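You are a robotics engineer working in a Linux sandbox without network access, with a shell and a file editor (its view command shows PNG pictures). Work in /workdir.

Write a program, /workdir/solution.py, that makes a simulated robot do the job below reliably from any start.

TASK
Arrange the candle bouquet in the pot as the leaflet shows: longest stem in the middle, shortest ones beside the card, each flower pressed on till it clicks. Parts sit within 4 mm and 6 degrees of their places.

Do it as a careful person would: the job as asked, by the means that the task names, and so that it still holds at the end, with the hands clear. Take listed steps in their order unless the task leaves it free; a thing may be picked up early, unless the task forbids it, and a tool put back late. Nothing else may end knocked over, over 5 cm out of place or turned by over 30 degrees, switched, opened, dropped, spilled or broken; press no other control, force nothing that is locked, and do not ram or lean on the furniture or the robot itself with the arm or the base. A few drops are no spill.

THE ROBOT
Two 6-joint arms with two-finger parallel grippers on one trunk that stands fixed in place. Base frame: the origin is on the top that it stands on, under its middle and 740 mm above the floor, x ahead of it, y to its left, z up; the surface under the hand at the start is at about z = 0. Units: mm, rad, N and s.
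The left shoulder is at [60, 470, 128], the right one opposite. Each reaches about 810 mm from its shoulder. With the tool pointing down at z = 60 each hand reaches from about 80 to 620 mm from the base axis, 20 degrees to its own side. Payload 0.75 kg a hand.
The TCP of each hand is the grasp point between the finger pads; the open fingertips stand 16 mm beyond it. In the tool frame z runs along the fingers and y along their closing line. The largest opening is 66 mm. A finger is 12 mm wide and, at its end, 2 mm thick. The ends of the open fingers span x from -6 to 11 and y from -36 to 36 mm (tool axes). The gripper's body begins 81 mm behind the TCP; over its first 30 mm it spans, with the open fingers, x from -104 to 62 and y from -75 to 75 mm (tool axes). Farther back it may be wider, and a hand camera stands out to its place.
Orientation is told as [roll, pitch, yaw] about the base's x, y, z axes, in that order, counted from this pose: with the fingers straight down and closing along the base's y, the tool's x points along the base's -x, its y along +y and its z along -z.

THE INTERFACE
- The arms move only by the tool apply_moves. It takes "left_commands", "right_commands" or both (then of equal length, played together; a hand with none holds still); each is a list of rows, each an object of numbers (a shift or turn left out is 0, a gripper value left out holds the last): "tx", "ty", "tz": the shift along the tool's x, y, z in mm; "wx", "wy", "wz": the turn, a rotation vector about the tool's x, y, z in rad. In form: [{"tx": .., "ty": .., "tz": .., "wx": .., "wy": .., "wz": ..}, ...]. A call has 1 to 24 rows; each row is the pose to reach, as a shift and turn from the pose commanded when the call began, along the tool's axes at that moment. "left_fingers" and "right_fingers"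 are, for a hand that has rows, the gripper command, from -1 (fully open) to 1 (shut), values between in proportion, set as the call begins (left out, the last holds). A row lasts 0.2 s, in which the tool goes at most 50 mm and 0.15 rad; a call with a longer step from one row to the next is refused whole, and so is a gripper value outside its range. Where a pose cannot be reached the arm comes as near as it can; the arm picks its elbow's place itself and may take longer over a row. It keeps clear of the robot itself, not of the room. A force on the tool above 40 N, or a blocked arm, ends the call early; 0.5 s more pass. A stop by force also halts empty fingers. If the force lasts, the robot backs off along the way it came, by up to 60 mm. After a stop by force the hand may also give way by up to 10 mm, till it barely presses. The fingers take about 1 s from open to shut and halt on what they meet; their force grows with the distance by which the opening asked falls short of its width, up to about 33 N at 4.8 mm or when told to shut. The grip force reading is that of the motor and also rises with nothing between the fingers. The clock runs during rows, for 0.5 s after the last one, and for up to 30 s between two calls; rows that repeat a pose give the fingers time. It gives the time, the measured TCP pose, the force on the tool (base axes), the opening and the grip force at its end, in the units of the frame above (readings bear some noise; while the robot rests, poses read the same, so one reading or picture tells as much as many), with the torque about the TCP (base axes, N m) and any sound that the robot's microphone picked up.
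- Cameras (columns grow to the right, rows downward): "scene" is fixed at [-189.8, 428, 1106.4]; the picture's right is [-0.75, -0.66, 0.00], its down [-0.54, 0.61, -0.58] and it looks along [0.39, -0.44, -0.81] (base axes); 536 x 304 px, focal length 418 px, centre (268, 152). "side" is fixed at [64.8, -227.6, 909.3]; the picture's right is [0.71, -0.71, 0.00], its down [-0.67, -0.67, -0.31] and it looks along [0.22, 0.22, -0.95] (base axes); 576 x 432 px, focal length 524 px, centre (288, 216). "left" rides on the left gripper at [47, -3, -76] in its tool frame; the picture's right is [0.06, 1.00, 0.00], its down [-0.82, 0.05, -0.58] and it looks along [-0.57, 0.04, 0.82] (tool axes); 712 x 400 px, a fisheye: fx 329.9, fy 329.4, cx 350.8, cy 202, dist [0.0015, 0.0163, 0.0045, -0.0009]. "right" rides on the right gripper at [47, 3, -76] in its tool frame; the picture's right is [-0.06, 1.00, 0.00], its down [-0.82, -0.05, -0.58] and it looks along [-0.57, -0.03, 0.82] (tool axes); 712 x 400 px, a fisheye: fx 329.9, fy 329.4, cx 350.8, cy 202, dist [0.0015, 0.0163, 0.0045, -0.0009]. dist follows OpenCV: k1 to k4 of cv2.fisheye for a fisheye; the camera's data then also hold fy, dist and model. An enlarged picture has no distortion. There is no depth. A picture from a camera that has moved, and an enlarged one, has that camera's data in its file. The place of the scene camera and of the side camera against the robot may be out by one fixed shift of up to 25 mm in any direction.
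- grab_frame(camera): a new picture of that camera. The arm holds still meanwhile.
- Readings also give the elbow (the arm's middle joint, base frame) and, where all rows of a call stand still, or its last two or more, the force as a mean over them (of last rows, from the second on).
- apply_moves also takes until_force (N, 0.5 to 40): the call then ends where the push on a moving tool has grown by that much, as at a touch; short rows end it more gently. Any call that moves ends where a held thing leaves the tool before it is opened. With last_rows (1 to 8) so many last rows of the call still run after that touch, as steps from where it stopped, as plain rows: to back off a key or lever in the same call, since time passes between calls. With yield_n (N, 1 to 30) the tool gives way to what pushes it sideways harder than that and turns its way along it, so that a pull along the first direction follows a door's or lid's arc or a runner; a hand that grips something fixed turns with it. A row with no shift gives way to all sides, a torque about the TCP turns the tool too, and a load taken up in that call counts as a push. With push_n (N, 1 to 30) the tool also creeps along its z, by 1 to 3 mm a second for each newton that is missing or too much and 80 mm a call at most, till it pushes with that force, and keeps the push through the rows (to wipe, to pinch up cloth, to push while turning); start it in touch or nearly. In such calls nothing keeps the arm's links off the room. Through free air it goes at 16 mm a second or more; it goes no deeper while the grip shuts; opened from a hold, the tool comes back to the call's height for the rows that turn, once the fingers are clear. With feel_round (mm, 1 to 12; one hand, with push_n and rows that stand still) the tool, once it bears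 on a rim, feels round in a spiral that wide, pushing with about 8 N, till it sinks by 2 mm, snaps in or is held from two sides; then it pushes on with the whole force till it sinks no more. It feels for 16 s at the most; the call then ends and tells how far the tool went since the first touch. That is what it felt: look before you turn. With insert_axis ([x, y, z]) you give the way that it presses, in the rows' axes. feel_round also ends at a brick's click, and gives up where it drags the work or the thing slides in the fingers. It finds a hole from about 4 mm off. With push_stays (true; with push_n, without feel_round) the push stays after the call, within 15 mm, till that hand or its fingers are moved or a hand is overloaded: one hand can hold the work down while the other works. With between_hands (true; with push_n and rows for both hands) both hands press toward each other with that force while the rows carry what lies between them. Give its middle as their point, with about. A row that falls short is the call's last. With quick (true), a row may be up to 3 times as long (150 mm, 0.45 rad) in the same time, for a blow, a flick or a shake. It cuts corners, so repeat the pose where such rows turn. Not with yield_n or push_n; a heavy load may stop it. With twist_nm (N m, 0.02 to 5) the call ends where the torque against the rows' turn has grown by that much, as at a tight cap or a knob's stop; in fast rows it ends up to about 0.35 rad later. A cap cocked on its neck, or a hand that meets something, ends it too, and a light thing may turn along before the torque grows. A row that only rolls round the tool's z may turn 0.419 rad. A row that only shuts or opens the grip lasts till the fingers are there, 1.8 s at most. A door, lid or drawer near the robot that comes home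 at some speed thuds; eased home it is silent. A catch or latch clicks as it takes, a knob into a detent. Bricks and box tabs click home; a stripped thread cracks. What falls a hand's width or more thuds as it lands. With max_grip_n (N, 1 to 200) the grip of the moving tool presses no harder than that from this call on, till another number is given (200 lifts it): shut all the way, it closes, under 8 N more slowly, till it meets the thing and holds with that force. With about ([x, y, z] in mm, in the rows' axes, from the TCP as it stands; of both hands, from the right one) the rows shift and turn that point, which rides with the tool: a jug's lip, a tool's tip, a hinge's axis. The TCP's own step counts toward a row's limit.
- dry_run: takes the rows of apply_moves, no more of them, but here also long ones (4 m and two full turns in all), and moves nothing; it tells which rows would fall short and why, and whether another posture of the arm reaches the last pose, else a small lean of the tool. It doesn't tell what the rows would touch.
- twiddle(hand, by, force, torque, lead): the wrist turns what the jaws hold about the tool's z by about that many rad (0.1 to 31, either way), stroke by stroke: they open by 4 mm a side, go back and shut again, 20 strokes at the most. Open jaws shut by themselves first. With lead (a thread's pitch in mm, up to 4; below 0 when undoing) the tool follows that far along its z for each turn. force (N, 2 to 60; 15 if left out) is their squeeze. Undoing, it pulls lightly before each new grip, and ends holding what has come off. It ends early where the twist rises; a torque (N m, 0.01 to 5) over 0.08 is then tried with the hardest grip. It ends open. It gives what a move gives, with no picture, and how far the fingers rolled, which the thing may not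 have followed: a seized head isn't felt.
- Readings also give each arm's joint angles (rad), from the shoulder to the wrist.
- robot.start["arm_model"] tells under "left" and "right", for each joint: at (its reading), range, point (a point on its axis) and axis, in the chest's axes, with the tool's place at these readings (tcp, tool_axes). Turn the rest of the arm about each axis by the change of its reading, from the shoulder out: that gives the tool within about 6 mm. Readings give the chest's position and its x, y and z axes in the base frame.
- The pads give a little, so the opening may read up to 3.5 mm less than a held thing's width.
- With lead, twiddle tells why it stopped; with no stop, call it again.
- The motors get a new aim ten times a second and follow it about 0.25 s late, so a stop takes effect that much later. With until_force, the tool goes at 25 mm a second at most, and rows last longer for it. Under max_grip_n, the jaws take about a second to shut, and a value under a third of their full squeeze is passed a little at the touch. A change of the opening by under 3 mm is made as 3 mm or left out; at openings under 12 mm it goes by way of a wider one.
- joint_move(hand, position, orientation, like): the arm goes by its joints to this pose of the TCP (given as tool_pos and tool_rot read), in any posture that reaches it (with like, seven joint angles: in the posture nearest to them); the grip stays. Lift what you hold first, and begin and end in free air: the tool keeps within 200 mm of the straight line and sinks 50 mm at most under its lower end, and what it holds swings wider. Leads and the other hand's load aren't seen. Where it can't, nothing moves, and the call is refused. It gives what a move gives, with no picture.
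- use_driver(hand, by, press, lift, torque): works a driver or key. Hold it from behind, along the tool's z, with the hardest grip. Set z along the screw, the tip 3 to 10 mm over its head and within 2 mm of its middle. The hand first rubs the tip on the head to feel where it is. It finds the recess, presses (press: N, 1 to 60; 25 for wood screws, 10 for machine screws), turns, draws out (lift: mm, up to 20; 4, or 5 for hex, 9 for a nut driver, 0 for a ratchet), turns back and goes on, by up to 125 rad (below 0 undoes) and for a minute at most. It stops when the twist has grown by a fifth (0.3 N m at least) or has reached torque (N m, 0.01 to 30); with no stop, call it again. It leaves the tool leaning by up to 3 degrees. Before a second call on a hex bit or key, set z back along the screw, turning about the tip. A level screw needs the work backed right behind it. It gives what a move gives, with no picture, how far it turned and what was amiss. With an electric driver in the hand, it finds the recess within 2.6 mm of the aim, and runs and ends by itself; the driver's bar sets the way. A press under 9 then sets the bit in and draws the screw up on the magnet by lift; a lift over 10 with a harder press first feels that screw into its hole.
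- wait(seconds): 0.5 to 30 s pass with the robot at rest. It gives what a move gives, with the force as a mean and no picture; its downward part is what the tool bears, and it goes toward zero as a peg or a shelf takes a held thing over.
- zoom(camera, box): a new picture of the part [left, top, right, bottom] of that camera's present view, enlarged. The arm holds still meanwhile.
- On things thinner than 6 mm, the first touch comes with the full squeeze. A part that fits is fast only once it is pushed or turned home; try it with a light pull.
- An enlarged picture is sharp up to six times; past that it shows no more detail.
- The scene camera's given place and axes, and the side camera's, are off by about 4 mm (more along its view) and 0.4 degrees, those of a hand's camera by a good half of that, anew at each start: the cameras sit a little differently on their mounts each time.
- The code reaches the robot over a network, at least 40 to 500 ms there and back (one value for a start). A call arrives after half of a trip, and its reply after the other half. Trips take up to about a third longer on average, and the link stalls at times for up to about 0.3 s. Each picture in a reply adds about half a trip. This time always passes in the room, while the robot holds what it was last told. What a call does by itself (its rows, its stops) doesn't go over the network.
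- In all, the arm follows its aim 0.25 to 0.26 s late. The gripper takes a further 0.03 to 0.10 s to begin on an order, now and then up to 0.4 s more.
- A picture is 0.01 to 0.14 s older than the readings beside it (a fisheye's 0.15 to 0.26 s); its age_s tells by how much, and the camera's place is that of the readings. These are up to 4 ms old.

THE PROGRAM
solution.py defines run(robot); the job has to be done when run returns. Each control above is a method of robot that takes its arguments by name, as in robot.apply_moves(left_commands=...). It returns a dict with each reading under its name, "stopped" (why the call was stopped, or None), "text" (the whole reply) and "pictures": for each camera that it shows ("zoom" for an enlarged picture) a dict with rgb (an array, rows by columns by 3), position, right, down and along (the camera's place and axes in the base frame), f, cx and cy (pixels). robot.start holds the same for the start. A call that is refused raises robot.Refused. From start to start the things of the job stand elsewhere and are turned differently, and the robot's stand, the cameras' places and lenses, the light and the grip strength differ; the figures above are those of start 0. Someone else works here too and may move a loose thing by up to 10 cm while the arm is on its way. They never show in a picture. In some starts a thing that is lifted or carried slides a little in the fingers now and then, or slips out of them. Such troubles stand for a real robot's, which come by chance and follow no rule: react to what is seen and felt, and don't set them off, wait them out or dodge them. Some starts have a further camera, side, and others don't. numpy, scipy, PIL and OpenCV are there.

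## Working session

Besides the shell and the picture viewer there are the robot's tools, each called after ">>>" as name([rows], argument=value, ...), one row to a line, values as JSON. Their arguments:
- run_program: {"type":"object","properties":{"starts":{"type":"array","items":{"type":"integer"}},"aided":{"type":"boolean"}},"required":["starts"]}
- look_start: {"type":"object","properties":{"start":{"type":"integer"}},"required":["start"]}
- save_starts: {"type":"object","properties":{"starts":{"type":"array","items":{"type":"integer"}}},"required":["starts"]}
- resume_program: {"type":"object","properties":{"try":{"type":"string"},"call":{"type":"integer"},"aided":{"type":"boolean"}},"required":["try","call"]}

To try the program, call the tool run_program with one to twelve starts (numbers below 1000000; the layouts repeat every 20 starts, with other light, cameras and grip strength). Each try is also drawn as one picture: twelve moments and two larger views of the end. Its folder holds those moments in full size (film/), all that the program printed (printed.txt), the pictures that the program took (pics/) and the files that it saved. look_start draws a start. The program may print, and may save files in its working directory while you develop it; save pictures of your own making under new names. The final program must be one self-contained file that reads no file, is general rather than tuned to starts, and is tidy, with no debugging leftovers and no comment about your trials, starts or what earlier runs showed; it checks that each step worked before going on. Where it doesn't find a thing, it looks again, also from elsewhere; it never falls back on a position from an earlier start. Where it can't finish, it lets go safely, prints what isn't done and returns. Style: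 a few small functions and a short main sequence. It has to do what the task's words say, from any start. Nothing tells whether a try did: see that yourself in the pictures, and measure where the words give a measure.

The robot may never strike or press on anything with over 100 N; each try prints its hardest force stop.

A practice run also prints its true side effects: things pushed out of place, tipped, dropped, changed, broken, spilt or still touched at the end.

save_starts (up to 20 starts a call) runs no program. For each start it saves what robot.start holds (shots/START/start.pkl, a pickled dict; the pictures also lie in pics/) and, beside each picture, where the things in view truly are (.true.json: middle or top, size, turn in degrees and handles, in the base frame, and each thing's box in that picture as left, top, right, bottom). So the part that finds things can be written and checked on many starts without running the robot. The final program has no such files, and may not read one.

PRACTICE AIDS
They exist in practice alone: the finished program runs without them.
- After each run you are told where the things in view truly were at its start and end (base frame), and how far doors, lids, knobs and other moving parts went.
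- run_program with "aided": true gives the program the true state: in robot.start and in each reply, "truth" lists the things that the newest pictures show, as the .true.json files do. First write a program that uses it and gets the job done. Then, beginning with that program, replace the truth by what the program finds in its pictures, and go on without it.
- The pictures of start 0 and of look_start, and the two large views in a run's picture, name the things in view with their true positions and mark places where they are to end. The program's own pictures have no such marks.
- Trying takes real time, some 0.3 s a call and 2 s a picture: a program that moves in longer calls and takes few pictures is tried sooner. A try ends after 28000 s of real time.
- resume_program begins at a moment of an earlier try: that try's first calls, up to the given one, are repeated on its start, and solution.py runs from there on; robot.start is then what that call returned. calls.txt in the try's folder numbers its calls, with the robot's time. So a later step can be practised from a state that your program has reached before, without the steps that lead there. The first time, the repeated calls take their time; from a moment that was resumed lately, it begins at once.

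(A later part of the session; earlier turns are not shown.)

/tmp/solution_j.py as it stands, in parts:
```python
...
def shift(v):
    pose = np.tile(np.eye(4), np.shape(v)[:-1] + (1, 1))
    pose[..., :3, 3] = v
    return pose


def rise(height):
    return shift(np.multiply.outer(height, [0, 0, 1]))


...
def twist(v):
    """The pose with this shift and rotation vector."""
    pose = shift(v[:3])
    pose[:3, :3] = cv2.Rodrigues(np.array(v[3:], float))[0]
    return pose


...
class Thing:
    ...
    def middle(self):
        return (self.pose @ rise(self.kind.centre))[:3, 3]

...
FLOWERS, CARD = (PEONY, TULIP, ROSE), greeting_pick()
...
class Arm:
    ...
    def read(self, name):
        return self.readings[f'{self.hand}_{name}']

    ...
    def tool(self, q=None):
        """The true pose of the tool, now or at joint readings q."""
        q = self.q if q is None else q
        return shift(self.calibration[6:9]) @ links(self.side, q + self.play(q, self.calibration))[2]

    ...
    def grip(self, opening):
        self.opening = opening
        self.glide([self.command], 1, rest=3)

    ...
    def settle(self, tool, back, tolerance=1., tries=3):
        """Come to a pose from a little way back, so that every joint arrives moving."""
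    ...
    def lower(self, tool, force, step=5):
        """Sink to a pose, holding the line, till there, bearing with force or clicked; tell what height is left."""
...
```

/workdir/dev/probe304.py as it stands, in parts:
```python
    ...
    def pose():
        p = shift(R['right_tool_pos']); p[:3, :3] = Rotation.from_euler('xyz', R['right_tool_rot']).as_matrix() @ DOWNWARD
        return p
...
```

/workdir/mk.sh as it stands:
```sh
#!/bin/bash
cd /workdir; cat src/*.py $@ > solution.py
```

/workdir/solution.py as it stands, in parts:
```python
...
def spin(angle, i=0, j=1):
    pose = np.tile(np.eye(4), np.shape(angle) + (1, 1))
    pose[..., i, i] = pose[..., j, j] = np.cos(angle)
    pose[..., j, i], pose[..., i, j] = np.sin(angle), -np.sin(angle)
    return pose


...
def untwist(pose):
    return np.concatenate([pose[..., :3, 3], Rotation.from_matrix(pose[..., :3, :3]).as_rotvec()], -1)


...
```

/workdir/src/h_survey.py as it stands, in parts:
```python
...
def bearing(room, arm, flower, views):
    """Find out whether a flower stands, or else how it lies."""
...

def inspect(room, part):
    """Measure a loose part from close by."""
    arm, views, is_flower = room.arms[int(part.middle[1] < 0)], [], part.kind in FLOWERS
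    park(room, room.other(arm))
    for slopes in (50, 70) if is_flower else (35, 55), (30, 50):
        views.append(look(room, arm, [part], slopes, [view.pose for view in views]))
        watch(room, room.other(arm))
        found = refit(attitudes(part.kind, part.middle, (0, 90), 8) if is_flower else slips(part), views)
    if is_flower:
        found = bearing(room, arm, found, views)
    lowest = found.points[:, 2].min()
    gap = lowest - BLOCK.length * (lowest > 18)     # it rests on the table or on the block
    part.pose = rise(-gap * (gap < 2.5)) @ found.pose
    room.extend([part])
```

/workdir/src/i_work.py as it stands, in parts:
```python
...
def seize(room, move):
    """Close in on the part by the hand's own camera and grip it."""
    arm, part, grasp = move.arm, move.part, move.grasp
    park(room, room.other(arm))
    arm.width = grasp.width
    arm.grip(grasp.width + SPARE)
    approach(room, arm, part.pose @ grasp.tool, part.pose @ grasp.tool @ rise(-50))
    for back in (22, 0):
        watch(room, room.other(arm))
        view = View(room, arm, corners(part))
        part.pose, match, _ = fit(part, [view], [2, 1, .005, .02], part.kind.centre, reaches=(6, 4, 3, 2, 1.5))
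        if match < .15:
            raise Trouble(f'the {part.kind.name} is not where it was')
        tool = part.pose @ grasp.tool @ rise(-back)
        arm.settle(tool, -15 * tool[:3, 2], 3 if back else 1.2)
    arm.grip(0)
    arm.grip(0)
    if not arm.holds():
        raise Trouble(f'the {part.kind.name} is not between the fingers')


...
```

```bash
cd /workdir; python3 - <<'E'
import re
p='src/i_work.py'; s=open(p).read()
s=s.replace("""        arm.settle(tool, -15 * tool[:3, 2], 3 if back else 1.2)
    arm.grip(0)
""","""        arm.settle(tool, -15 * tool[:3, 2], 3 if back else 1.2)
    if part.middle[2] < 9:      # the fingertips only get round a thin part if they are on the table
        arm.lower(rise(-7) @ tool, 10, 1.5)
    arm.grip(0)
""")
open(p,'w').write(s)
p='src/h_survey.py'; s=open(p).read()
s=s.replace("""def inspect(room, part):
""","""def levelled(card):
    \"\"\"A card that lies on the table, laid exactly flat.\"\"\"
    turn = np.cross(card.pose[:3, 1], [0, 0, np.sign(card.pose[2, 1])])
    return Thing(CARD, twist(np.r_[card.middle[:2], 2, turn]) @ shift(-card.middle) @ card.pose)


def inspect(room, part):
""")
s=s.replace("""        found = bearing(room, arm, found, views)
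    lowest""","""        found = bearing(room, arm, found, views)
    if part.kind is CARD and found.middle[2] < 6:
        found = levelled(found)
    lowest""")
open(p,'w').write(s)
E
cat dev/drop.py; for r in 81 89 92 94 96 97; do echo == $r; grep -E "TROUBLE|DROP|PLAN greet|END|parts" runs/027_start$r/log.txt | tail -12 | cut -c1-190; done
```

```text
# ---- development only: let go of some parts on purpose
DROPS={}; TAKEN=[]
def _plan_drops(r,s,robot):
    R=np.random.default_rng(int(abs(robot.start['left_tool_pos'][0]*10+robot.start['right_tool_pos'][1]*1000)))
    for kind in (R.choice([LONG,MEDIUM,SHORT]),*R.choice([PEONY,TULIP,ROSE],2,replace=False),*[CARD]*int(R.random()<.6)): DROPS[kind]=R.choice(['lift','travel','over'],p=[.4,.4,.2])
    log('# DROPS',{k.name:str(v) for k,v in DROPS.items()})
wrap('__init__',after=_plan_drops,owner=Room)
def _drop(arm,when):
    if arm.load and DROPS.get(arm.load.kind)==when:
        del DROPS[arm.load.kind]; log('# DROP',when,say(ROOM.held()[0])); arm.grip(min(arm.width+10,66)); arm.grip(0); arm.grip(0); raise Trouble('let go on purpose')
wrap('take',after=lambda r,room,m:_drop(m.arm,'lift'))
wrap('swing',after=lambda r,arm,*a:_drop(arm,'travel'),owner=Arm)
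wrap('measure',before=lambda room,arm,place:_drop(arm,'over'))
== 81
1596   2225s PLAN greet[285.0 -9.8 119.3 y37 t162.9](297 -2 77 y-147 t90) right merit -27.5 tilt 60 z 54 w 42 10 RELAY [ 255.3 -238.6    4. ]
1596   2225s TROUBLE the greeting pick cannot be brought to its place ['run', 'run', 'attempt', 'arrange', 'work']
1637   2282s parts block[244.3 183.2 14.0 y162 t0.0] greet[296.5 -1.3 78.8 y-56 t91.0](297 -2 77 y-147 t90) MISSING []
1648   2300s PLAN greet[296.5 -1.2 75.9 y-57 t89.9](297 -2 77 y-147 t90) right merit -34.4 tilt 40 z 57 w 42 10 RELAY [ 234.9 -284.5    4. ]
1648   2300s TROUBLE the greeting pick cannot be brought to its place ['run', 'run', 'attempt', 'arrange', 'work']
1687   2351s parts block[244.1 183.6 14.0 y162 t0.0] greet[286.2 -28.2 91.5 y30 t90.7](297 -2 77 y-147 t90) MISSING []
1698   2367s PLAN greet[283.7 -31.5 86.7 y33 t91.5](297 -2 77 y-147 t90) left merit -41.8 tilt 40 z 57 w 42 10 
1698   2367s TROUBLE the greeting pick cannot be brought to its place ['run', 'run', 'attempt', 'arrange', 'work']
1737   2418s parts block[244.3 183.6 14.0 y162 t0.0] greet[301.9 -46.9 13.9 y-43 t90.3](297 -2 77 y-147 t90) MISSING []
1748   2436s PLAN greet[318.0 -56.4 21.8 y-47 t49.1](297 -2 77 y-147 t90) right merit -41.7 tilt 20 z 63 w 42 10 RELAY [ 191.4 -249.5    4. ]
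1748   2436s TROUBLE the greeting pick cannot be brought to its place ['run', 'run', 'attempt', 'arrange', 'work']
1749   2441s END 10 cpu 238
== 89
 631    906s # DROP lift peony[416.9 -75.5 62.0 y-1 t0.7](415 -72 62 y-108 t1)
 634    911s TROUBLE let go on purpose ['attempt', 'arrange', 'work', '<lambda>', '_drop']
 674    960s parts block[362.8 252.2 14.0 y-168 t0.0](360 253 14 y-77 t0) rose[62.0 -78.2 18.2 y-72 t90.3](61 -76 19 y-136 t0) rose[173.0 67.1 17.5 y-143 t90.8](173 69 19 y-81 t0) tulip[331.
1045   1474s # DROP travel rose[263.2 159.2 183.4 y-56 t11.8](261 159 184 y-88 t12)
1048   1480s TROUBLE let go on purpose ['hover', 'approach', 'travel', '<lambda>', '_drop']
1088   1532s parts block[362.9 251.1 14.0 y-168 t0.0](360 253 14 y-77 t0) rose[218.9 103.0 16.7 y142 t87.7](218 103 17 y19 t153) rose[60.2 -77.5 18.0 y-140 t90.5](61 -76 19 y-136 t0) greet[3
1353   1923s PLAN greet[309.3 210.0 36.2 y103 t0.3](308 213 38 y-77 t0) left merit 5.2 tilt 75 z 59 w 42 10 
1377   1960s # DROP lift greet[310.3 210.6 85.3 y103 t0.3](308 213 85 y-77 t0)
1380   1966s TROUBLE let go on purpose ['attempt', 'arrange', 'work', '<lambda>', '_drop']
1421   2019s parts block[362.6 251.3 14.0 y-168 t0.0](360 253 14 y-77 t0) greet[307.6 209.4 39.8 y102 t7.8](308 213 38 y-78 t0) MISSING []
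1431   2035s PLAN greet[309.5 210.0 36.1 y102 t0.6](308 213 38 y-78 t0) left merit 3.2 tilt 75 z 59 w 42 10 
1522   2179s END 11 cpu 153
== 92
1399   1925s PLAN greet[284.8 171.1 2.4 y50 t90.5](283 174 2 y140 t90) left merit -30.4 tilt 25 z 59 w 42 10 
1399   1925s TROUBLE the greeting pick cannot be brought to its place ['run', 'run', 'attempt', 'arrange', 'work']
1438   1975s parts block[339.5 266.3 14.0 y-179 t0.0](338 268 14 y-89 t0) greet[283.9 171.5 3.3 y50 t89.5](283 174 2 y140 t90) MISSING []
1450   1994s PLAN greet[285.4 171.2 3.1 y49 t91.7](283 174 2 y140 t90) left merit -35.1 tilt 25 z 59 w 42 10 
1450   1994s TROUBLE the greeting pick cannot be brought to its place ['run', 'run', 'attempt', 'arrange', 'work']
1489   2041s parts block[339.1 266.9 14.0 y-179 t0.0](338 268 14 y-89 t0) greet[284.1 171.7 3.3 y50 t89.0](283 174 2 y140 t90) MISSING []
1500   2059s PLAN greet[284.7 171.3 2.4 y50 t90.7](283 174 2 y140 t90) left merit -31.1 tilt 25 z 59 w 42 10 
1500   2059s TROUBLE the greeting pick cannot be brought to its place ['run', 'run', 'attempt', 'arrange', 'work']
1539   2108s parts block[339.9 266.5 14.0 y-180 t0.0](338 268 14 y-89 t0) greet[284.1 171.6 2.9 y50 t88.8](283 174 2 y140 t90) MISSING []
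1550   2126s PLAN greet[284.5 171.4 3.0 y49 t91.6](283 174 2 y140 t90) left merit -34.4 tilt 25 z 59 w 42 10 
1550   2126s TROUBLE the greeting pick cannot be brought to its place ['run', 'run', 'attempt', 'arrange', 'work']
1552   2132s END 10 cpu 207
== 94
1472   2086s PLAN greet[231.2 29.0 3.4 y-112 t89.2](224 28 2 y157 t90) right merit -27.7 tilt 30 z 59 w 42 10 
1472   2086s TROUBLE the greeting pick cannot be brought to its place ['run', 'run', 'attempt', 'arrange', 'work']
1512   2136s parts block[284.7 141.3 14.0 y171 t0.0] greet[230.4 28.8 3.2 y-113 t88.5](224 28 2 y157 t90) MISSING []
1523   2152s PLAN greet[230.0 28.6 4.4 y-110 t91.6](224 28 2 y157 t90) right merit -27.4 tilt 40 z 62 w 42 10 
1523   2152s TROUBLE the greeting pick cannot be brought to its place ['run', 'run', 'attempt', 'arrange', 'work']
1563   2203s parts block[284.7 141.9 14.0 y171 t0.0] greet[229.9 28.8 2.8 y-113 t88.1](224 28 2 y157 t90) MISSING []
1574   2221s PLAN greet[230.9 29.0 3.5 y-112 t89.1](224 28 2 y157 t90) right merit -27.4 tilt 30 z 59 w 42 10 
1574   2221s TROUBLE the greeting pick cannot be brought to its place ['run', 'run', 'attempt', 'arrange', 'work']
1613   2273s parts block[284.0 142.1 14.0 y171 t0.0] greet[229.7 28.7 1.6 y-113 t88.6](224 28 2 y157 t90) MISSING []
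1624   2292s PLAN greet[230.8 29.9 3.6 y-113 t87.9](224 28 2 y157 t90) left merit -25.5 tilt 60 z 60 w 42 10 
1624   2292s TROUBLE the greeting pick cannot be brought to its place ['run', 'run', 'attempt', 'arrange', 'work']
1625   2298s END 10 cpu 197
== 96
1430   2179s PLAN greet[287.7 -0.4 3.1 y73 t89.7](283 -1 2 y-17 t90) left merit -36.6 tilt 30 z 59 w 42 10 
1430   2179s TROUBLE the greeting pick cannot be brought to its place ['run', 'run', 'attempt', 'arrange', 'work']
1470   2244s parts block[253.5 139.5 14.0 y-167 t0.0] greet[285.8 -1.6 1.8 y73 t89.2](283 -1 2 y-17 t90) MISSING []
1481   2263s PLAN greet[286.0 -1.5 3.7 y73 t88.1](283 -1 2 y-17 t90) left merit -29.2 tilt 30 z 59 w 42 10 
1481   2263s TROUBLE the greeting pick cannot be brought to its place ['run', 'run', 'attempt', 'arrange', 'work']
1520   2320s parts block[254.1 139.8 14.0 y-167 t0.0] greet[286.1 -0.7 3.5 y73 t88.0](283 -1 2 y-17 t90) MISSING []
1531   2338s PLAN greet[285.6 -1.3 3.8 y73 t87.7](283 -1 2 y-17 t90) left merit -27.0 tilt 30 z 59 w 42 10 
1531   2338s TROUBLE the greeting pick cannot be brought to its place ['run', 'run', 'attempt', 'arrange', 'work']
1572   2397s parts block[253.9 139.9 14.0 y-167 t0.0] greet[285.5 -0.8 4.6 y73 t88.1](283 -1 2 y-17 t90) MISSING []
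1584   2418s PLAN greet[286.0 -1.2 3.8 y73 t88.8](283 -1 2 y-17 t90) left merit -31.7 tilt 30 z 59 w 42 10 
1584   2418s TROUBLE the greeting pick cannot be brought to its place ['run', 'run', 'attempt', 'arrange', 'work']
1585   2424s END 10 cpu 200
== 97
1621   2153s PLAN greet[342.0 -1.6 231.5 y-151 t172.9](268 358 2 y-128 t90) right merit -25.0 tilt 20 z 59 w 4 10 RELAY [ 287.2 -170.6    4. ]
1621   2153s TROUBLE the greeting pick cannot be brought to its place ['run', 'run', 'attempt', 'arrange', 'work']
1661   2203s parts block[368.2 186.5 14.0 y-173 t0.0] greet[352.6 33.9 106.2 y85 t4.3](268 358 2 y-128 t90) MISSING []
1672   2219s PLAN greet[347.2 43.7 155.9 y-57 t167.1](268 358 2 y-128 t90) right merit -23.5 tilt 60 z 54 w 42 10 
1672   2219s TROUBLE the greeting pick cannot be brought to its place ['run', 'run', 'attempt', 'arrange', 'work']
1711   2270s parts block[369.3 187.2 14.0 y-173 t0.0] MISSING ['greeting pick']
1749   2318s parts block[368.8 187.2 14.0 y-173 t0.0] greet[440.9 233.0 33.5 y-164 t31.2](268 358 2 y-128 t90) MISSING []
1761   2339s TROUBLE the greeting pick is not where it was ['attempt', 'arrange', 'work', 'inspect', 'refit']
1803   2386s parts block[368.0 187.4 14.0 y-173 t0.0] greet[344.0 -0.9 141.3 y78 t5.8](268 358 2 y-128 t90) MISSING []
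1814   2403s PLAN greet[348.1 8.2 187.7 y-158 t160.3](268 358 2 y-128 t90) left merit -26.5 tilt 20 z 60 w 42 10 
1814   2403s TROUBLE the greeting pick cannot be brought to its place ['run', 'run', 'attempt', 'arrange', 'work']
1815   2408s END 10 cpu 251
```

```bash
cd /workdir; ./mk.sh dev/rec.py; python3 - <<'E'
import sys; sys.path.insert(0,'/workdir')
import numpy as np
src=open('/workdir/solution.py').read().split('# ---- development only')[0]
exec(src)
np.set_printoptions(precision=3,suppress=True)
for sgn in (1,-1):
    P=shift([200,-100,3.5])@spin(.7)@twist([0,0,0,.03,-.05,0])@spin(sgn*np.pi/2,1,2)@rise(-52)
    c=Thing(CARD,P); l=levelled(c); print(c.middle,l.middle,l.pose[2,:3],untwist(inv(P)@l.pose))
E
```

```text
[ 200.  -100.     3.5] [ 200. -100.    2.] [ 0.  1. -0.] [-0.114 -3.056  0.068 -0.03  -0.    -0.05 ]
[ 200.  -100.     3.5] [ 200. -100.    2.] [ 0. -1.  0.] [-0.036 -0.061 -0.022 -0.03   0.     0.05 ]
```

>>> run_program(starts=[304,204,218,238,244,258], aided=true)

```text
start 304: the program ran to its end; ended at 2390 s after 1573 calls; force stops 0; side effects: none; picture: runs/044_start304/film.png
truly, at the start (base frame, mm): terracotta pot middle [393.0, 26.0, 38.0], turned -2.0 degrees; long flower stem middle [329.0, 227.0, 86.0], turned -85.0 degrees; medium flower stem middle [334.0, 169.0, 67.0], turned -85.0 degrees; medium flower stem middle [270.0, 219.0, 67.0], turned -85.0 degrees; short flower stem middle [275.0, 163.0, 48.0], turned -85.0 degrees; short flower stem middle [210.0, 213.0, 48.0], turned -85.0 degrees; greeting pick middle [215.0, 158.0, 38.0], turned -85.0 degrees; pink peony candle middle [363.0, -189.0, 20.0], turned -78.0 degrees; purple tulip candle middle [230.0, 17.0, 17.0], turned 158.0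 degrees; purple tulip candle middle [302.0, -117.0, 17.0], turned -98.0 degrees; yellow rose candle middle [224.0, -137.0, 19.0], turned 164.0 degrees; yellow rose candle middle [40.0, -100.0, 19.0], turned 99.0 degrees; stem block middle [272.0, 191.0, 14.0], turned -85.0 degrees; brass-footed wick middle [230.0, 375.0, 45.0], turned -90.0 degrees; yellow wax layer middle [320.0, 390.0, 8.0], turned -90.0 degrees; leaflet middle [586.0, 51.0, 133.0], turned -92.0 degrees
truly, at the end (base frame, mm): terracotta pot middle [393.0, 26.0, 38.0], turned -2.0 degrees; long flower stem middle [395.0, 31.0, 125.0], turned -44.0 degrees; medium flower stem middle [428.0, 57.0, 106.0], turned -57.0 degrees; medium flower stem middle [359.0, 58.0, 106.0], turned 104.0 degrees; short flower stem middle [431.0, 5.0, 87.0], turned -69.0 degrees; short flower stem middle [354.0, 7.0, 87.0], turned -100.0 degrees; greeting pick middle [211.0, 158.0, 38.0], turned -84.0 degrees; pink peony candle middle [397.0, 33.0, 215.0], turned 8.0 degrees; purple tulip candle middle [356.0, 57.0, 180.0], turned 153.0 degrees; purple tulip candle middle [428.0, 57.0, 180.0], turned 69.0 degrees; yellow rose candle middle [431.0, 5.0, 139.0], turned -95.0 degrees; yellow rose candle middle [-42.0, -90.0, 19.0], turned 99.0 degrees; brass-footed wick middle [230.0, 375.0, 45.0], turned -90.0 degrees; yellow wax layer middle [320.0, 390.0, 8.0], turned -90.0 degrees; brass-footed wick middle [230.0, 445.0, 45.0], turned -90.0 degrees; pink wax layer middle [405.0, 390.0, 7.0], turned -90.0 degrees
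Trouble: the rose is not where it was.
Trouble: the rose is not where it was.
Trouble: the rose is not where it was.
Trouble: no rose is to be seen.
Trouble: the rose is not where it was.
Trouble: the rose is not where it was.
Trouble: the rose is not where it was.
Trouble: the rose is not where it was.
Trouble: the rose is not where it was.
Trouble: the rose is not where it was.
Not done: rose, greeting pick.

start 204: the program ran to its end; ended at 1652 s after 1209 calls; force stops 0; side effects: none; picture: runs/044_start204/film.png
truly, at the start (base frame, mm): terracotta pot middle [393.0, 26.0, 38.0], turned -2.0 degrees; long flower stem middle [329.0, 227.0, 86.0], turned -85.0 degrees; medium flower stem middle [334.0, 169.0, 67.0], turned -85.0 degrees; medium flower stem middle [270.0, 219.0, 67.0], turned -85.0 degrees; short flower stem middle [275.0, 163.0, 48.0], turned -85.0 degrees; short flower stem middle [210.0, 213.0, 48.0], turned -85.0 degrees; greeting pick middle [215.0, 158.0, 38.0], turned -85.0 degrees; pink peony candle middle [363.0, -189.0, 20.0], turned -78.0 degrees; purple tulip candle middle [230.0, 17.0, 17.0], turned 158.0 degrees; purple tulip candle middle [302.0, -117.0, 17.0], turned -98.0 degrees; yellow rose candle middle [224.0, -137.0, 19.0], turned 164.0 degrees; yellow rose candle middle [40.0, -100.0, 19.0], turned 99.0 degrees; stem block middle [272.0, 191.0, 14.0], turned -85.0 degrees; pink wax layer middle [405.0, 390.0, 7.0], turned -90.0 degrees; yellow wax layer middle [320.0, 390.0, 8.0], turned -90.0 degrees; brass-footed wick middle [230.0, 375.0, 45.0], turned -90.0 degrees
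truly, at the end (base frame, mm): terracotta pot middle [393.0, 26.0, 38.0], turned -2.0 degrees; long flower stem middle [394.0, 29.0, 125.0], turned -46.0 degrees; medium flower stem middle [428.0, 56.0, 106.0], turned -62.0 degrees; medium flower stem middle [359.0, 59.0, 106.0], turned 56.0 degrees; short flower stem middle [431.0, 5.0, 87.0], turned -65.0 degrees; short flower stem middle [354.0, 7.0, 87.0], turned -77.0 degrees; greeting pick middle [392.0, -20.0, 77.0], turned -2.0 degrees; pink peony candle middle [394.0, 29.0, 215.0], turned -128.0 degrees; purple tulip candle middle [358.0, 60.0, 180.0], turned 148.0 degrees; purple tulip candle middle [428.0, 56.0, 180.0], turned 58.0 degrees; yellow rose candle middle [431.0, 5.0, 139.0], turned -94.0 degrees; yellow rose candle middle [354.0, 7.0, 139.0], turned -9.0 degrees; yellow wax layer middle [320.0, 390.0, 8.0], turned -90.0 degrees; brass-footed wick middle [230.0, 375.0, 45.0], turned -90.0 degrees; brass-footed wick middle [230.0, 445.0, 45.0], turned -90.0 degrees; pink wax layer middle [405.0, 390.0, 7.0], turned -90.0 degrees
The bouquet is finished.

start 218: the program ran to its end; ended at 2194 s after 1603 calls; force stops 0; side effects: none; picture: runs/044_start218/film.png
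truly, at the start (base frame, mm): terracotta pot middle [389.0, 21.0, 38.0], turned -2.0 degrees; long flower stem middle [472.0, 191.0, 86.0], turned -90.0 degrees; medium flower stem middle [472.0, 132.0, 67.0], turned -90.0 degrees; medium flower stem middle [412.0, 189.0, 67.0], turned -90.0 degrees; short flower stem middle [412.0, 133.0, 48.0], turned -90.0 degrees; short flower stem middle [352.0, 189.0, 48.0], turned -90.0 degrees; greeting pick middle [352.0, 133.0, 38.0], turned -90.0 degrees; pink peony candle middle [409.0, -107.0, 20.0], turned -70.0 degrees; purple tulip candle middle [332.0, -138.0, 17.0], turned -36.0 degrees; purple tulip candle middle [394.0, -210.0, 17.0], turned -54.0 degrees; yellow rose candle middle [236.0, -92.0, 19.0], turned -89.0 degrees; yellow rose candle middle [309.0, -222.0, 19.0], turned 16.0 degrees; stem block middle [412.0, 161.0, 14.0], turned -90.0 degrees; brass-footed wick middle [280.0, 375.0, 45.0], turned -90.0 degrees; yellow wax layer middle [370.0, 390.0, 8.0], turned -90.0 degrees; leaflet middle [623.0, 85.0, 133.0], turned -94.0 degrees
truly, at the end (base frame, mm): terracotta pot middle [441.0, 8.0, 38.0], turned -1.0 degrees; long flower stem middle [440.0, 12.0, 125.0], turned -101.0 degrees; medium flower stem middle [407.0, 40.0, 106.0], turned 20.0 degrees; medium flower stem middle [475.0, 39.0, 106.0], turned 167.0 degrees; short flower stem middle [402.0, -11.0, 87.0], turned 33.0 degrees; short flower stem middle [478.0, -13.0, 87.0], turned -33.0 degrees; greeting pick middle [439.0, -38.0, 77.0], turned -1.0 degrees; pink peony candle middle [440.0, 12.0, 215.0], turned -106.0 degrees; purple tulip candle middle [475.0, 39.0, 180.0], turned 58.0 degrees; purple tulip candle middle [407.0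, 40.0, 180.0], turned 169.0 degrees; yellow rose candle middle [478.0, -13.0, 139.0], turned 30.0 degrees; yellow rose candle middle [402.0, -11.0, 139.0], turned -59.0 degrees; brass-footed wick middle [280.0, 375.0, 45.0], turned -90.0 degrees; brass-footed wick middle [280.0, 445.0, 45.0], turned -90.0 degrees; yellow wax layer middle [370.0, 390.0, 8.0], turned -90.0 degrees; pink wax layer middle [455.0, 390.0, 7.0], turned -90.0 degrees
Trouble: the pot is not where it was.
Trouble: stopped (right hand): the held thing left the tool; the commanded pose is now the measured one.
Trouble: the peony is not where it was.
Trouble: stopped (right hand): the held thing left the tool; the commanded pose is now the measured one.
The bouquet is finished.

start 238: the program ran to its end; ended at 2077 s after 1281 calls; force stops 0; side effects: none; picture: runs/044_start238/film.png
truly, at the start (base frame, mm): terracotta pot middle [389.0, 21.0, 38.0], turned -2.0 degrees; long flower stem middle [472.0, 191.0, 86.0], turned -90.0 degrees; medium flower stem middle [472.0, 132.0, 67.0], turned -90.0 degrees; medium flower stem middle [412.0, 189.0, 67.0], turned -90.0 degrees; short flower stem middle [412.0, 133.0, 48.0], turned -90.0 degrees; short flower stem middle [352.0, 189.0, 48.0], turned -90.0 degrees; greeting pick middle [352.0, 133.0, 38.0], turned -90.0 degrees; pink peony candle middle [409.0, -107.0, 20.0], turned -70.0 degrees; purple tulip candle middle [332.0, -138.0, 17.0], turned -36.0 degrees; purple tulip candle middle [394.0, -210.0, 17.0], turned -54.0 degrees; yellow rose candle middle [236.0, -92.0, 19.0], turned -89.0 degrees; yellow rose candle middle [309.0, -222.0, 19.0], turned 16.0 degrees; stem block middle [412.0, 161.0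, 14.0], turned -90.0 degrees; brass-footed wick middle [280.0, 375.0, 45.0], turned -90.0 degrees; leaflet middle [623.0, 85.0, 133.0], turned -94.0 degrees; yellow wax layer middle [370.0, 390.0, 8.0], turned -90.0 degrees
truly, at the end (base frame, mm): terracotta pot middle [389.0, 21.0, 38.0], turned -2.0 degrees; long flower stem middle [389.0, 25.0, 125.0], turned -90.0 degrees; medium flower stem middle [356.0, 53.0, 106.0], turned 23.0 degrees; medium flower stem middle [424.0, 52.0, 106.0], turned 139.0 degrees; short flower stem middle [351.0, 2.0, 87.0], turned 42.0 degrees; short flower stem middle [426.0, -1.0, 87.0], turned -7.0 degrees; greeting pick middle [388.0, -25.0, 77.0], turned -1.0 degrees; pink peony candle middle [389.0, 25.0, 215.0], turned -131.0 degrees; purple tulip candle middle [424.0, 52.0, 180.0], turned 60.0 degrees; purple tulip candle middle [357.0, 53.0, 180.0], turned 168.0 degrees; yellow rose candle middle [426.0, -1.0, 139.0], turned 11.0 degrees; yellow rose candle middle [351.0, 2.0, 139.0], turned -49.0 degrees; brass-footed wick middle [280.0, 375.0, 45.0], turned -90.0 degrees; brass-footed wick middle [280.0, 445.0, 45.0], turned -90.0 degrees; yellow wax layer middle [370.0, 390.0, 8.0], turned -90.0 degrees; pink wax layer middle [455.0, 390.0, 7.0], turned -90.0 degrees
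The bouquet is finished.

start 244: the program ran to its end; ended at 1820 s after 1178 calls; force stops 0; side effects: none; picture: runs/044_start244/film.png
truly, at the start (base frame, mm): terracotta pot middle [393.0, 26.0, 38.0], turned -2.0 degrees; long flower stem middle [329.0, 227.0, 86.0], turned -85.0 degrees; medium flower stem middle [334.0, 169.0, 67.0], turned -85.0 degrees; medium flower stem middle [270.0, 219.0, 67.0], turned -85.0 degrees; short flower stem middle [275.0, 163.0, 48.0], turned -85.0 degrees; short flower stem middle [210.0, 213.0, 48.0], turned -85.0 degrees; greeting pick middle [215.0, 158.0, 38.0], turned -85.0 degrees; pink peony candle middle [363.0, -189.0, 20.0], turned -78.0 degrees; purple tulip candle middle [230.0, 17.0, 17.0], turned 158.0 degrees; purple tulip candle middle [302.0, -117.0, 17.0], turned -98.0 degrees; yellow rose candle middle [224.0, -137.0, 19.0], turned 164.0 degrees; yellow rose candle middle [40.0, -100.0, 19.0], turned 99.0 degrees; stem block middle [272.0, 191.0, 14.0], turned -85.0 degrees; leaflet middle [586.0, 51.0, 133.0], turned -92.0 degrees; yellow wax layer middle [320.0, 390.0, 8.0], turned -90.0 degrees; brass-footed wick middle [230.0, 375.0, 45.0], turned -90.0 degrees
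truly, at the end (base frame, mm): terracotta pot middle [393.0, 26.0, 38.0], turned -2.0 degrees; long flower stem middle [393.0, 29.0, 125.0], turned -46.0 degrees; medium flower stem middle [428.0, 57.0, 106.0], turned -63.0 degrees; medium flower stem middle [360.0, 59.0, 106.0], turned 48.0 degrees; short flower stem middle [431.0, 4.0, 87.0], turned -72.0 degrees; short flower stem middle [354.0, 7.0, 87.0], turned -103.0 degrees; greeting pick middle [392.0, -21.0, 77.0], turned -2.0 degrees; pink peony candle middle [393.0, 29.0, 215.0], turned 11.0 degrees; purple tulip candle middle [360.0, 59.0, 180.0], turned 149.0 degrees; purple tulip candle middle [428.0, 57.0, 180.0], turned 67.0 degrees; yellow rose candle middle [354.0, 7.0, 139.0], turned -141.0 degrees; yellow rose candle middle [431.0, 4.0, 139.0], turned 46.0 degrees; yellow wax layer middle [320.0, 390.0, 8.0], turned -90.0 degrees; brass-footed wick middle [230.0, 375.0, 45.0], turned -90.0 degrees; brass-footed wick middle [230.0, 445.0, 45.0], turned -90.0 degrees; pink wax layer middle [405.0, 390.0, 7.0], turned -90.0 degrees
The bouquet is finished.

start 258: the program ran to its end; ended at 2382 s after 1477 calls; force stops 0; side effects: none; picture: runs/044_start258/film.png
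truly, at the start (base frame, mm): terracotta pot middle [389.0, 21.0, 38.0], turned -2.0 degrees; long flower stem middle [472.0, 191.0, 86.0], turned -90.0 degrees; medium flower stem middle [472.0, 132.0, 67.0], turned -90.0 degrees; medium flower stem middle [412.0, 189.0, 67.0], turned -90.0 degrees; short flower stem middle [412.0, 133.0, 48.0], turned -90.0 degrees; short flower stem middle [352.0, 189.0, 48.0], turned -90.0 degrees; greeting pick middle [352.0, 133.0, 38.0], turned -90.0 degrees; pink peony candle middle [409.0, -107.0, 20.0], turned -70.0 degrees; purple tulip candle middle [332.0, -138.0, 17.0], turned -36.0 degrees; purple tulip candle middle [394.0, -210.0, 17.0], turned -54.0 degrees; yellow rose candle middle [236.0, -92.0, 19.0], turned -89.0 degrees; yellow rose candle middle [309.0, -222.0, 19.0], turned 16.0 degrees; stem block middle [412.0, 161.0, 14.0], turned -90.0 degrees; brass-footed wick middle [280.0, 375.0, 45.0], turned -90.0 degrees; leaflet middle [623.0, 85.0, 133.0], turned -94.0 degrees; yellow wax layer middle [370.0, 390.0, 8.0], turned -90.0 degrees
truly, at the end (base frame, mm): terracotta pot middle [389.0, 20.0, 38.0], turned -1.0 degrees; long flower stem middle [389.0, 24.0, 125.0], turned -80.0 degrees; medium flower stem middle [356.0, 53.0, 106.0], turned 21.0 degrees; medium flower stem middle [424.0, 52.0, 106.0], turned 169.0 degrees; short flower stem middle [351.0, 1.0, 87.0], turned 32.0 degrees; short flower stem middle [427.0, -1.0, 87.0], turned 33.0 degrees; greeting pick middle [388.0, -25.0, 77.0], turned -1.0 degrees; pink peony candle middle [390.0, 24.0, 215.0], turned -116.0 degrees; purple tulip candle middle [424.0, 52.0, 180.0], turned 62.0 degrees; purple tulip candle middle [356.0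, 53.0, 180.0], turned 165.0 degrees; yellow rose candle middle [351.0, 1.0, 139.0], turned -176.0 degrees; yellow rose candle middle [427.0, -1.0, 139.0], turned 143.0 degrees; brass-footed wick middle [280.0, 375.0, 45.0], turned -90.0 degrees; brass-footed wick middle [280.0, 445.0, 45.0], turned -90.0 degrees; yellow wax layer middle [370.0, 390.0, 8.0], turned -90.0 degrees; pink wax layer middle [455.0, 390.0, 7.0], turned -90.0 degrees
Trouble: the pot is not where it was.
Trouble: the pot is not where it was.
The bouquet is finished.
```

```bash
cd /workdir; grep -nE "TROUBLE|#|PLAN|parts|SURVEY" runs/044_start304/log.txt | sed -n '1,200p' | grep -A60 -m1 "PLAN rose" | cut -c1-260
```

```text
218: 862   1307s PLAN rose[44.4 -101.1 19.1 y73 t90.0](-42 -90 19 y99 t0) right merit 5.7 tilt 90 z 21 w 38 8 
220: 868   1315s TROUBLE the rose is not where it was ['attempt', 'arrange', 'work', 'take', 'seize']
221: 868   1315s SURVEY
229: 914   1376s parts block[273.3 188.6 14.0 y-175 t0.0] rose[226.1 -142.5 16.9 y-142 t88.7](224 -137 19 y164 t0) greet[218.0 155.7 39.0 y96 t3.3](211 158 38 y-84 t0) rose[359.3 -1.3 140.3 y-2 t0.1](224 -137 19 y164 t0) MISSING []
234: 927   1398s PLAN rose[346.0 -0.8 140.6 y-97 t40.3](224 -137 19 y164 t0) right merit 6.0 tilt 50 z 18 w 38 8 
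235: 933   1408s TROUBLE the rose is not where it was ['arrange', 'work', 'take', 'seize', 'watch']
236: 933   1408s SURVEY
245: 979   1469s parts block[273.3 189.2 14.0 y-174 t0.0] rose[225.8 -142.4 16.9 y-147 t89.6](224 -137 19 y164 t0) greet[215.8 155.8 35.5 y98 t0.3](211 158 38 y-84 t0) rose[361.7 2.9 136.0 y-2 t0.1](224 -137 19 y164 t0) MISSING []
250: 996   1500s PLAN rose[382.0 -2.2 131.9 y-58 t90.3](224 -137 19 y164 t0) right merit -2.3 tilt 60 z 23 w 38 8 
252:1005   1520s TROUBLE the rose is not where it was ['attempt', 'arrange', 'work', 'take', 'seize']
253:1005   1520s SURVEY
261:1051   1582s parts block[274.0 188.8 14.0 y-175 t0.0] rose[226.6 -142.4 17.1 y-146 t89.4](224 -137 19 y164 t0) greet[216.4 155.1 35.0 y96 t2.8](211 158 38 y-84 t0) MISSING ['rose']
262:1096   1651s parts block[273.9 188.5 14.0 y-175 t0.0] rose[226.7 -142.5 17.1 y-146 t89.5](224 -137 19 y164 t0) greet[216.8 154.7 35.4 y97 t3.5](211 158 38 y-84 t0) MISSING ['rose']
267:1106   1681s PLAN rose[228.3 -141.5 18.5 y-2 t0.0](224 -137 19 y164 t0) right merit 3.9 tilt 40 z 19 w 38 8 
284:1171   1789s   # apply_moves None snap
291:1191   1822s TROUBLE no rose is to be seen ['run', 'run', 'attempt', 'arrange', 'work']
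292:1191   1822s SURVEY
300:1239   1886s parts block[273.6 188.9 14.0 y-175 t0.0] greet[216.5 156.8 36.7 y95 t0.8](211 158 38 y-84 t0) rose[362.8 5.8 135.6 y-1 t0.8](431 5 139 y-95 t0) MISSING []
304:1251   1911s TROUBLE the rose is not where it was ['attempt', 'arrange', 'work', 'inspect', 'refit']
305:1251   1911s SURVEY
314:1296   1971s parts block[273.8 188.4 14.0 y-175 t0.0] greet[213.9 155.5 35.2 y97 t10.1](211 158 38 y-84 t0) rose[356.5 5.7 135.1 y-2 t0.4](431 5 139 y-95 t0) MISSING []
319:1312   1999s PLAN rose[357.3 20.6 134.6 y171 t90.0](431 5 139 y-95 t0) right merit 4.4 tilt 30 z 24 w 38 9 
321:1323   2017s TROUBLE the rose is not where it was ['attempt', 'arrange', 'work', 'take', 'seize']
322:1323   2017s SURVEY
330:1373   2086s parts block[273.7 189.0 14.0 y-174 t0.0] greet[217.5 156.2 37.6 y97 t4.7](211 158 38 y-84 t0) rose[499.1 -22.2 28.5 y145 t89.7](431 5 139 y-95 t0) MISSING []
335:1390   2118s TROUBLE the rose is not where it was ['arrange', 'work', 'inspect', 'bearing', 'refit']
336:1390   2118s SURVEY
344:1435   2180s parts block[274.2 188.9 14.0 y-175 t0.0] greet[215.7 155.9 35.0 y100 t3.8](211 158 38 y-84 t0) rose[352.3 5.6 139.5 y-2 t0.3](431 5 139 y-95 t0) MISSING []
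348:1448   2202s TROUBLE the rose is not where it was ['attempt', 'arrange', 'work', 'inspect', 'refit']
349:1448   2202s SURVEY
357:1495   2265s parts block[274.2 188.9 14.0 y-174 t0.0] greet[214.3 153.8 36.3 y97 t8.1](211 158 38 y-84 t0) rose[497.9 -24.1 27.5 y144 t90.3](431 5 139 y-95 t0) MISSING []
362:1512   2296s TROUBLE the rose is not where it was ['arrange', 'work', 'inspect', 'bearing', 'refit']
363:1512   2296s SURVEY
371:1557   2357s parts block[273.7 188.8 14.0 y-175 t0.0] greet[217.4 156.3 37.7 y97 t3.0](211 158 38 y-84 t0) rose[500.1 -61.6 28.2 y144 t89.6](431 5 139 y-95 t0) MISSING []
376:1572   2387s TROUBLE the rose is not where it was ['arrange', 'work', 'inspect', 'bearing', 'refit']
```

```bash
cd /workdir; grep -nE "TROUBLE|#|PLAN|parts|took|let go" runs/044_start218/log.txt | cut -c1-230
```

```text
11:  92     98s parts block[418.7 160.2 14.0 y179 t0.0](412 161 14 y-90 t0) tulip[337.1 -137.9 16.8 y144 t90.1](332 -138 17 y-36 t90) rose[240.3 -92.6 17.6 y-141 t89.4](236 -92 19 y-89 t0) rose[315.0 -223.5 16.8 y-73 t89.7](309 -2
12:  99    120s TROUBLE the pot is not where it was ['run', 'attempt', 'arrange', 'survey', 'calibrate']
23: 186    211s parts block[420.0 160.5 14.0 y179 t0.0](412 161 14 y-90 t0) short[418.5 131.4 45.4 y-1 t1.8](412 133 48 y-90 t0) tulip[400.2 -214.5 16.1 y-69 t90.0](394 -210 17 y-54 t90) short[359.2 189.6 45.3 y-2 t0.9](352 189 48
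33: 240    286s PLAN long [477.5 192.6 83.8 y8 t0.9](472 191 86 y-90 t2) left merit 7.4 tilt 45 z 105 w 7 0 
38: 261    315s   took gap 5.5 [1.1, -0.5, -4.6]
50: 292    366s   let go left [2.0, -1.3, 2.7] 5.5
56: 317    400s PLAN mediu[477.6 134.1 64.9 y6 t0.7](472 133 67 y-90 t0) left merit 8.1 tilt 45 z 69 w 7 2 
61: 338    432s   took gap 5.5 [0.8, -1.2, -4.3]
73: 365    474s   let go left [1.3, -1.1, 4.1] 5.5
79: 393    514s PLAN mediu[414.9 192.5 64.9 y3 t1.0](410 191 67 y-90 t0) left merit 7.1 tilt 45 z 75 w 7 1 
84: 416    544s   took gap 5.2 [0.1, 0.3, -3.8]
96: 450    600s   let go left [-4.4, 2.3, -0.1] 5.5
102: 477    639s PLAN short[354.4 191.8 47.7 y-5 t0.7](349 191 48 y-90 t0) right merit 1.3 tilt 70 z 53 w 7 3 
107: 505    680s   took gap 5.5 [0.8, 4.4, -4.4]
119: 534    725s   let go right [-2.6, -2.5, 2.1] 5.5
125: 565    769s PLAN short[416.1 134.7 47.8 y4 t1.0](411 133 48 y-89 t0) left merit 5.2 tilt 55 z 48 w 7 4 
130: 585    795s   took gap 5.5 [0.8, -0.9, -4.1]
142: 616    838s   let go left [-1.0, 0.6, 1.6] 5.5
149: 645    878s PLAN peony[415.6 -106.6 22.1 y-1 t0.0](409 -107 20 y-70 t0) right merit 8.3 tilt 40 z 26 w 47 5 
154: 664    902s   took gap 43.7 [2.6, 1.9, -4.5]
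155: 665    904s   # joint_move stopped (right hand): the held thing left the tool; the commanded pose is now the measured one thud
156: 665    904s TROUBLE stopped (right hand): the held thing left the tool; the commanded pose is now the measured one ['approach', 'travel', 'swing', '_logged', 'call']
165: 710    956s parts block[416.3 163.2 14.0 y-179 t0.0] rose[312.2 -220.0 19.2 y145 t89.8](309 -222 19 y16 t0) rose[239.9 -91.8 17.6 y-145 t89.5](236 -92 19 y-89 t0) tulip[397.6 -210.5 16.7 y134 t89.2](394 -210 17 y-54 t90) tuli
170: 726    986s TROUBLE the peony is not where it was ['arrange', 'work', 'inspect', 'bearing', 'refit']
179: 767   1034s parts block[415.7 162.8 14.0 y-179 t0.0] rose[315.5 -222.0 17.5 y-2 t90.7](309 -222 19 y16 t0) rose[242.3 -92.7 16.7 y-68 t90.5](236 -92 19 y-89 t0) tulip[336.5 -137.8 16.9 y146 t89.4](332 -138 17 y-36 t90) greet[
184: 783   1066s PLAN peony[546.3 -147.5 18.1 y-132 t155.0](540 -148 19 y-106 t158) right merit 2.6 tilt 100 z 14 w 47 5 
189: 805   1096s   took gap 44.4 [3.5, 1.5, -3.6]
201: 847   1149s   # apply_moves None snap
204: 858   1163s   let go right [-9.6, -5.7, 1.8] 43.7
211: 890   1205s PLAN tulip[337.6 -137.3 16.6 y144 t90.2](332 -138 17 y-36 t90) left merit 4.9 tilt 60 z 18 w 33 6 
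216: 913   1239s   took gap 32.2 [1.4, -5.6, -3.5]
228: 958   1304s   # apply_moves None snap
231: 962   1309s   let go left [8.6, -3.6, 2.0] 32.2
238: 993   1355s PLAN tulip[400.7 -210.0 16.7 y125 t88.9](394 -210 17 y-54 t90) right merit 5.7 tilt 80 z 15 w 33 7 
243:1017   1390s   took gap 32.2 [1.4, 1.3, -5.2]
255:1055   1444s   # apply_moves None snap
258:1057   1447s   let go right [1.9, 4.0, 2.2] 31.8
265:1085   1487s PLAN rose[241.6 -91.3 18.5 y0 t0.0](236 -92 19 y-89 t0) right merit 6.5 tilt 60 z 23 w 38 8 
270:1107   1519s   took gap 36.6 [1.1, 2.0, -5.2]
282:1155   1588s   # apply_moves None snap
285:1156   1591s   let go right [8.1, 5.0, -1.0] 36.3
292:1183   1629s PLAN rose[315.0 -221.4 18.5 y4 t0.0](309 -222 19 y16 t0) right merit 8.2 tilt 30 z 24 w 38 9 
297:1205   1659s   took gap 35.9 [1.1, -0.1, -5.3]
309:1243   1713s   # apply_moves None snap
312:1245   1716s   let go right [-4.1, -6.4, -1.6] 35.9
318:1273   1753s PLAN greet[355.5 133.3 37.7 y91 t1.9](350 133 38 y-89 t0) left merit 3.7 tilt 60 z 56 w 42 10 RELAY [283.  -59.8   4. ]
323:1294   1785s   took gap 40.7 [-0.1, -1.0, -4.6]
325:1308   1801s   let go left [-0.1, -5.6, 12.0] 40.7
328:1324   1825s PLAN greet[253.5 -55.4 2.0 y172 t90.0](247 -57 2 y82 t90) right merit 4.7 tilt 90 z 56 w 42 10 
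334:1348   1859s   took gap 40.7 [1.3, 2.1, -5.0]
335:1350   1862s   # joint_move stopped (right hand): the held thing left the tool; the commanded pose is now the measured one thud
336:1350   1862s TROUBLE stopped (right hand): the held thing left the tool; the commanded pose is now the measured one ['approach', 'travel', 'swing', '_logged', 'call']
344:1394   1914s parts block[415.3 163.8 14.0 y-180 t0.0] greet[311.5 -217.0 2.6 y122 t87.3](307 -218 2 y32 t90) MISSING []
348:1404   1931s PLAN greet[313.7 -217.5 2.0 y122 t90.0](307 -218 2 y32 t90) right merit 2.7 tilt 90 z 56 w 42 10 
354:1425   1958s   took gap 40.7 [1.2, 1.1, -5.5]
366:1459   2004s   let go right [-3.8, -2.1, 2.9] 40.7
379:1506   2066s # STRAIGHTEN peony [ 3.5 -3.6  0. ]
384:1524   2088s   let go right [-5.4, -5.9, 0.3] 43.7
394:1553   2127s # STRAIGHTEN peony [ 4.3 -4.9  0. ]
399:1571   2151s   let go right [-5.9, -8.4, 0.5] 43.7
```

```bash
cd /workdir; for s in 204 238 244 258; do echo == $s; grep -A22 "RELAY" runs/044_start$s/log.txt | grep -vE "best|corr" | cut -c1-170 | tail -14; grep TROUBLE runs/044_start$s/log.txt; done
```

```text
== 204
1073   1462s     settle [0.2 0.2 0.5] [-1.1, -1.1, 3.5]
1080   1473s   took gap 40.8 [1.2, -0.1, -5.0]
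1090   1486s     lower [-0.8 -0.8  0.5] [0.2, -3.0, 2.6] gap 40.8
1090   1486s   let go left [0.2, -3.0, 2.6] 40.8
1106   1507s PLAN greet[213.0 -107.8 2.0 y150 t90.0](209 -105 2 y61 t90) right merit 4.7 tilt 90 z 56 w 42 10 
1112   1513s     fit seize [1112] greet[212.2 -107.4 1.6 y150 t90.0](209 -105 2 y61 t90) m0.73 d [-0.  -0.4  0.9  0.  -0.   0. ]
1113   1516s     settle [ 0.4 -0.7 -0.1] [-1.1, -1.0, 3.2]
1117   1518s     fit seize [1117] greet[212.3 -107.5 0.9 y150 t90.0](209 -105 2 y61 t90) m0.74 d [ 0.  -0.6 -0.1  0.   0.   0. ]
1118   1520s     settle [0.  1.1 0.8] [0.4, 1.6, 3.2]
1122   1523s     lower [0.2 1.1 7.1] [-1.1, 1.5, 14.4] gap 58.1
1129   1534s   took gap 40.8 [0.4, 1.0, -5.5]
1143   1554s     fit find_again [1138, 1143] pot[397.6 22.5 75.0 y-2 t0.0](393 26 38 y-2 t0) m0.86 d [ 0.1 -0.2 -0.   0.   0.  -0. ]
1144   1556s     settle [-0.5  0.3  0.3] [1.4, 1.0, 3.6]
1153   1569s     fit find_again [1149, 1153] pot[397.6 22.8 75.0 y-2 t0.0](393 26 38 y-2 t0) m0.89 d [ 0.   0.2 -0.   0.  -0.  -0. ]
== 238
1092   1776s     settle [-0.  -0.3 -0.2] [-2.3, 5.3, 1.8]
1099   1789s   took gap 40.8 [0.6, -0.1, -4.8]
1116   1811s     lower [ 0.1 -0.7  2.3] [-0.8, 2.9, 12.4] gap 40.8
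1116   1811s   let go left [-0.8, 2.9, 12.4] 40.8
1134   1841s PLAN greet[188.9 -53.6 2.0 y55 t90.0](183 -54 2 y-35 t90) right merit 4.7 tilt 90 z 56 w 42 10 
1140   1850s     fit seize [1140] greet[189.6 -52.6 1.8 y55 t90.0](183 -54 2 y-35 t90) m0.75 d [ 0.1 -0.2  1.2  0.  -0.1  0. ]
1141   1852s     settle [-0.8  0.   0.2] [-1.3, 0.7, 2.5]
1145   1856s     fit seize [1145] greet[189.9 -52.2 1.5 y55 t90.0](183 -54 2 y-35 t90) m0.74 d [-0.1 -0.3  0.5  0.   0.1  0. ]
1146   1858s     settle [-0.8  0.5  0.1] [0.4, -2.0, 6.0]
1148   1860s     lower [-0.8  0.6  7.1] [-0.2, -1.6, 11.1] gap 58.0
1155   1873s   took gap 40.8 [1.0, 2.3, -4.6]
1170   1896s     fit find_again [1164, 1170] pot[394.4 20.7 75.0 y-2 t0.0](389 21 38 y-2 t0) m0.85 d [-0.5  0.3 -0.  -0.  -0.   0. ]
1171   1899s     settle [ 0.5 -0.8 -0.3] [1.2, 0.4, 2.9]
1182   1916s     fit find_again [1174, 1182] pot[394.8 20.7 75.0 y-2 t0.0](389 21 38 y-2 t0) m0.89 d [ 0.4 -0.  -0.  -0.  -0.   0. ]
== 244
1027   1593s     settle [ 0.6 -0.1 -0.2] [-1.8, -1.2, 3.0]
1034   1605s   took gap 40.8 [0.3, -0.4, -4.4]
1054   1629s     lower [ 0.3 -1.   1.6] [0.0, 1.3, 11.8] gap 40.8
1054   1629s   let go left [0.0, 1.3, 11.8] 40.8
1073   1656s PLAN greet[308.3 -88.5 2.0 y153 t90.0](303 -86 2 y64 t90) right merit 4.7 tilt 90 z 56 w 42 10 
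1080   1665s     fit seize [1080] greet[306.6 -88.4 1.7 y154 t90.0](303 -86 2 y64 t90) m0.75 d [ 0.5 -0.3  1.5  0.   0.3  0. ]
1081   1668s     settle [0.6 1.9 1.3] [-0.8, -1.3, 1.9]
1085   1671s     fit seize [1085] greet[306.6 -88.2 1.3 y154 t90.0](303 -86 2 y64 t90) m0.73 d [-0.2 -0.4  0.1  0.   0.1  0. ]
1087   1676s     settle [0.4 0.6 0.6] [-1.9, -2.5, 4.2]
1089   1678s     lower [0.6 0.9 7.5] [0.1, 0.9, 12.7] gap 57.2
1096   1690s   took gap 40.8 [0.2, -0.7, -4.5]
1113   1716s     fit find_again [1107, 1113] pot[398.0 22.8 75.0 y-2 t0.0](393 26 38 y-2 t0) m0.90 d [ 0.2  0.1 -0.   0.  -0.  -0. ]
1114   1719s     settle [0.5 0.1 0.3] [-0.3, 0.0, 3.3]
1124   1734s     fit find_again [1119, 1124] pot[398.3 22.4 75.0 y-2 t0.0](393 26 38 y-2 t0) m0.90 d [ 0.3 -0.4 -0.  -0.  -0.   0. ]
== 258
1286   2069s     settle [-0.1  0.2  0.3] [-3.4, 5.2, 0.7]
1293   2082s   took gap 40.9 [0.2, -0.4, -5.3]
1307   2103s     lower [ 0.8 -2.   2. ] [4.2, -7.6, 10.5] gap 40.9
1307   2103s   let go left [4.2, -7.6, 10.5] 40.9
1323   2128s PLAN greet[213.6 -74.0 2.0 y54 t90.0](208 -74 2 y-35 t90) right merit 4.7 tilt 90 z 56 w 42 10 
1329   2137s     fit seize [1329] greet[213.6 -72.7 1.8 y54 t90.0](208 -74 2 y-35 t90) m0.75 d [ 0.5 -0.2  1.1  0.   0.4  0. ]
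1330   2140s     settle [-0.   0.2  0.2] [0.2, 0.7, 3.2]
1334   2143s     fit seize [1334] greet[213.5 -73.3 1.3 y55 t90.0](208 -74 2 y-35 t90) m0.70 d [-0.3 -0.5 -0.6  0.   0.2  0. ]
1335   2146s     settle [-0.4  0.7  0.9] [0.9, 0.4, 2.4]
1338   2149s     lower [-0.8  0.   6.4] [-2.2, -3.6, 12.0] gap 58.0
1345   2162s   took gap 40.9 [0.6, 1.2, -5.1]
1362   2189s     fit find_again [1356, 1362] pot[394.2 18.2 75.0 y-2 t0.0](389 20 38 y-1 t0) m0.83 d [ 0.1 -0.4  0.  -0.  -0.  -0.1]
1363   2192s     settle [ 0.1 -0.4  1.1] [0.5, 0.5, 3.8]
1374   2210s     fit find_again [1369, 1374] pot[394.1 19.0 75.0 y-2 t0.0](389 20 38 y-1 t0) m0.81 d [-0.2  0.8 -0.   0.  -0.   0. ]
  90    120s TROUBLE the pot is not where it was ['run', 'attempt', 'arrange', 'survey', 'calibrate']
 181    244s TROUBLE the pot is not where it was ['run', 'attempt', 'arrange', 'survey', 'calibrate']
```

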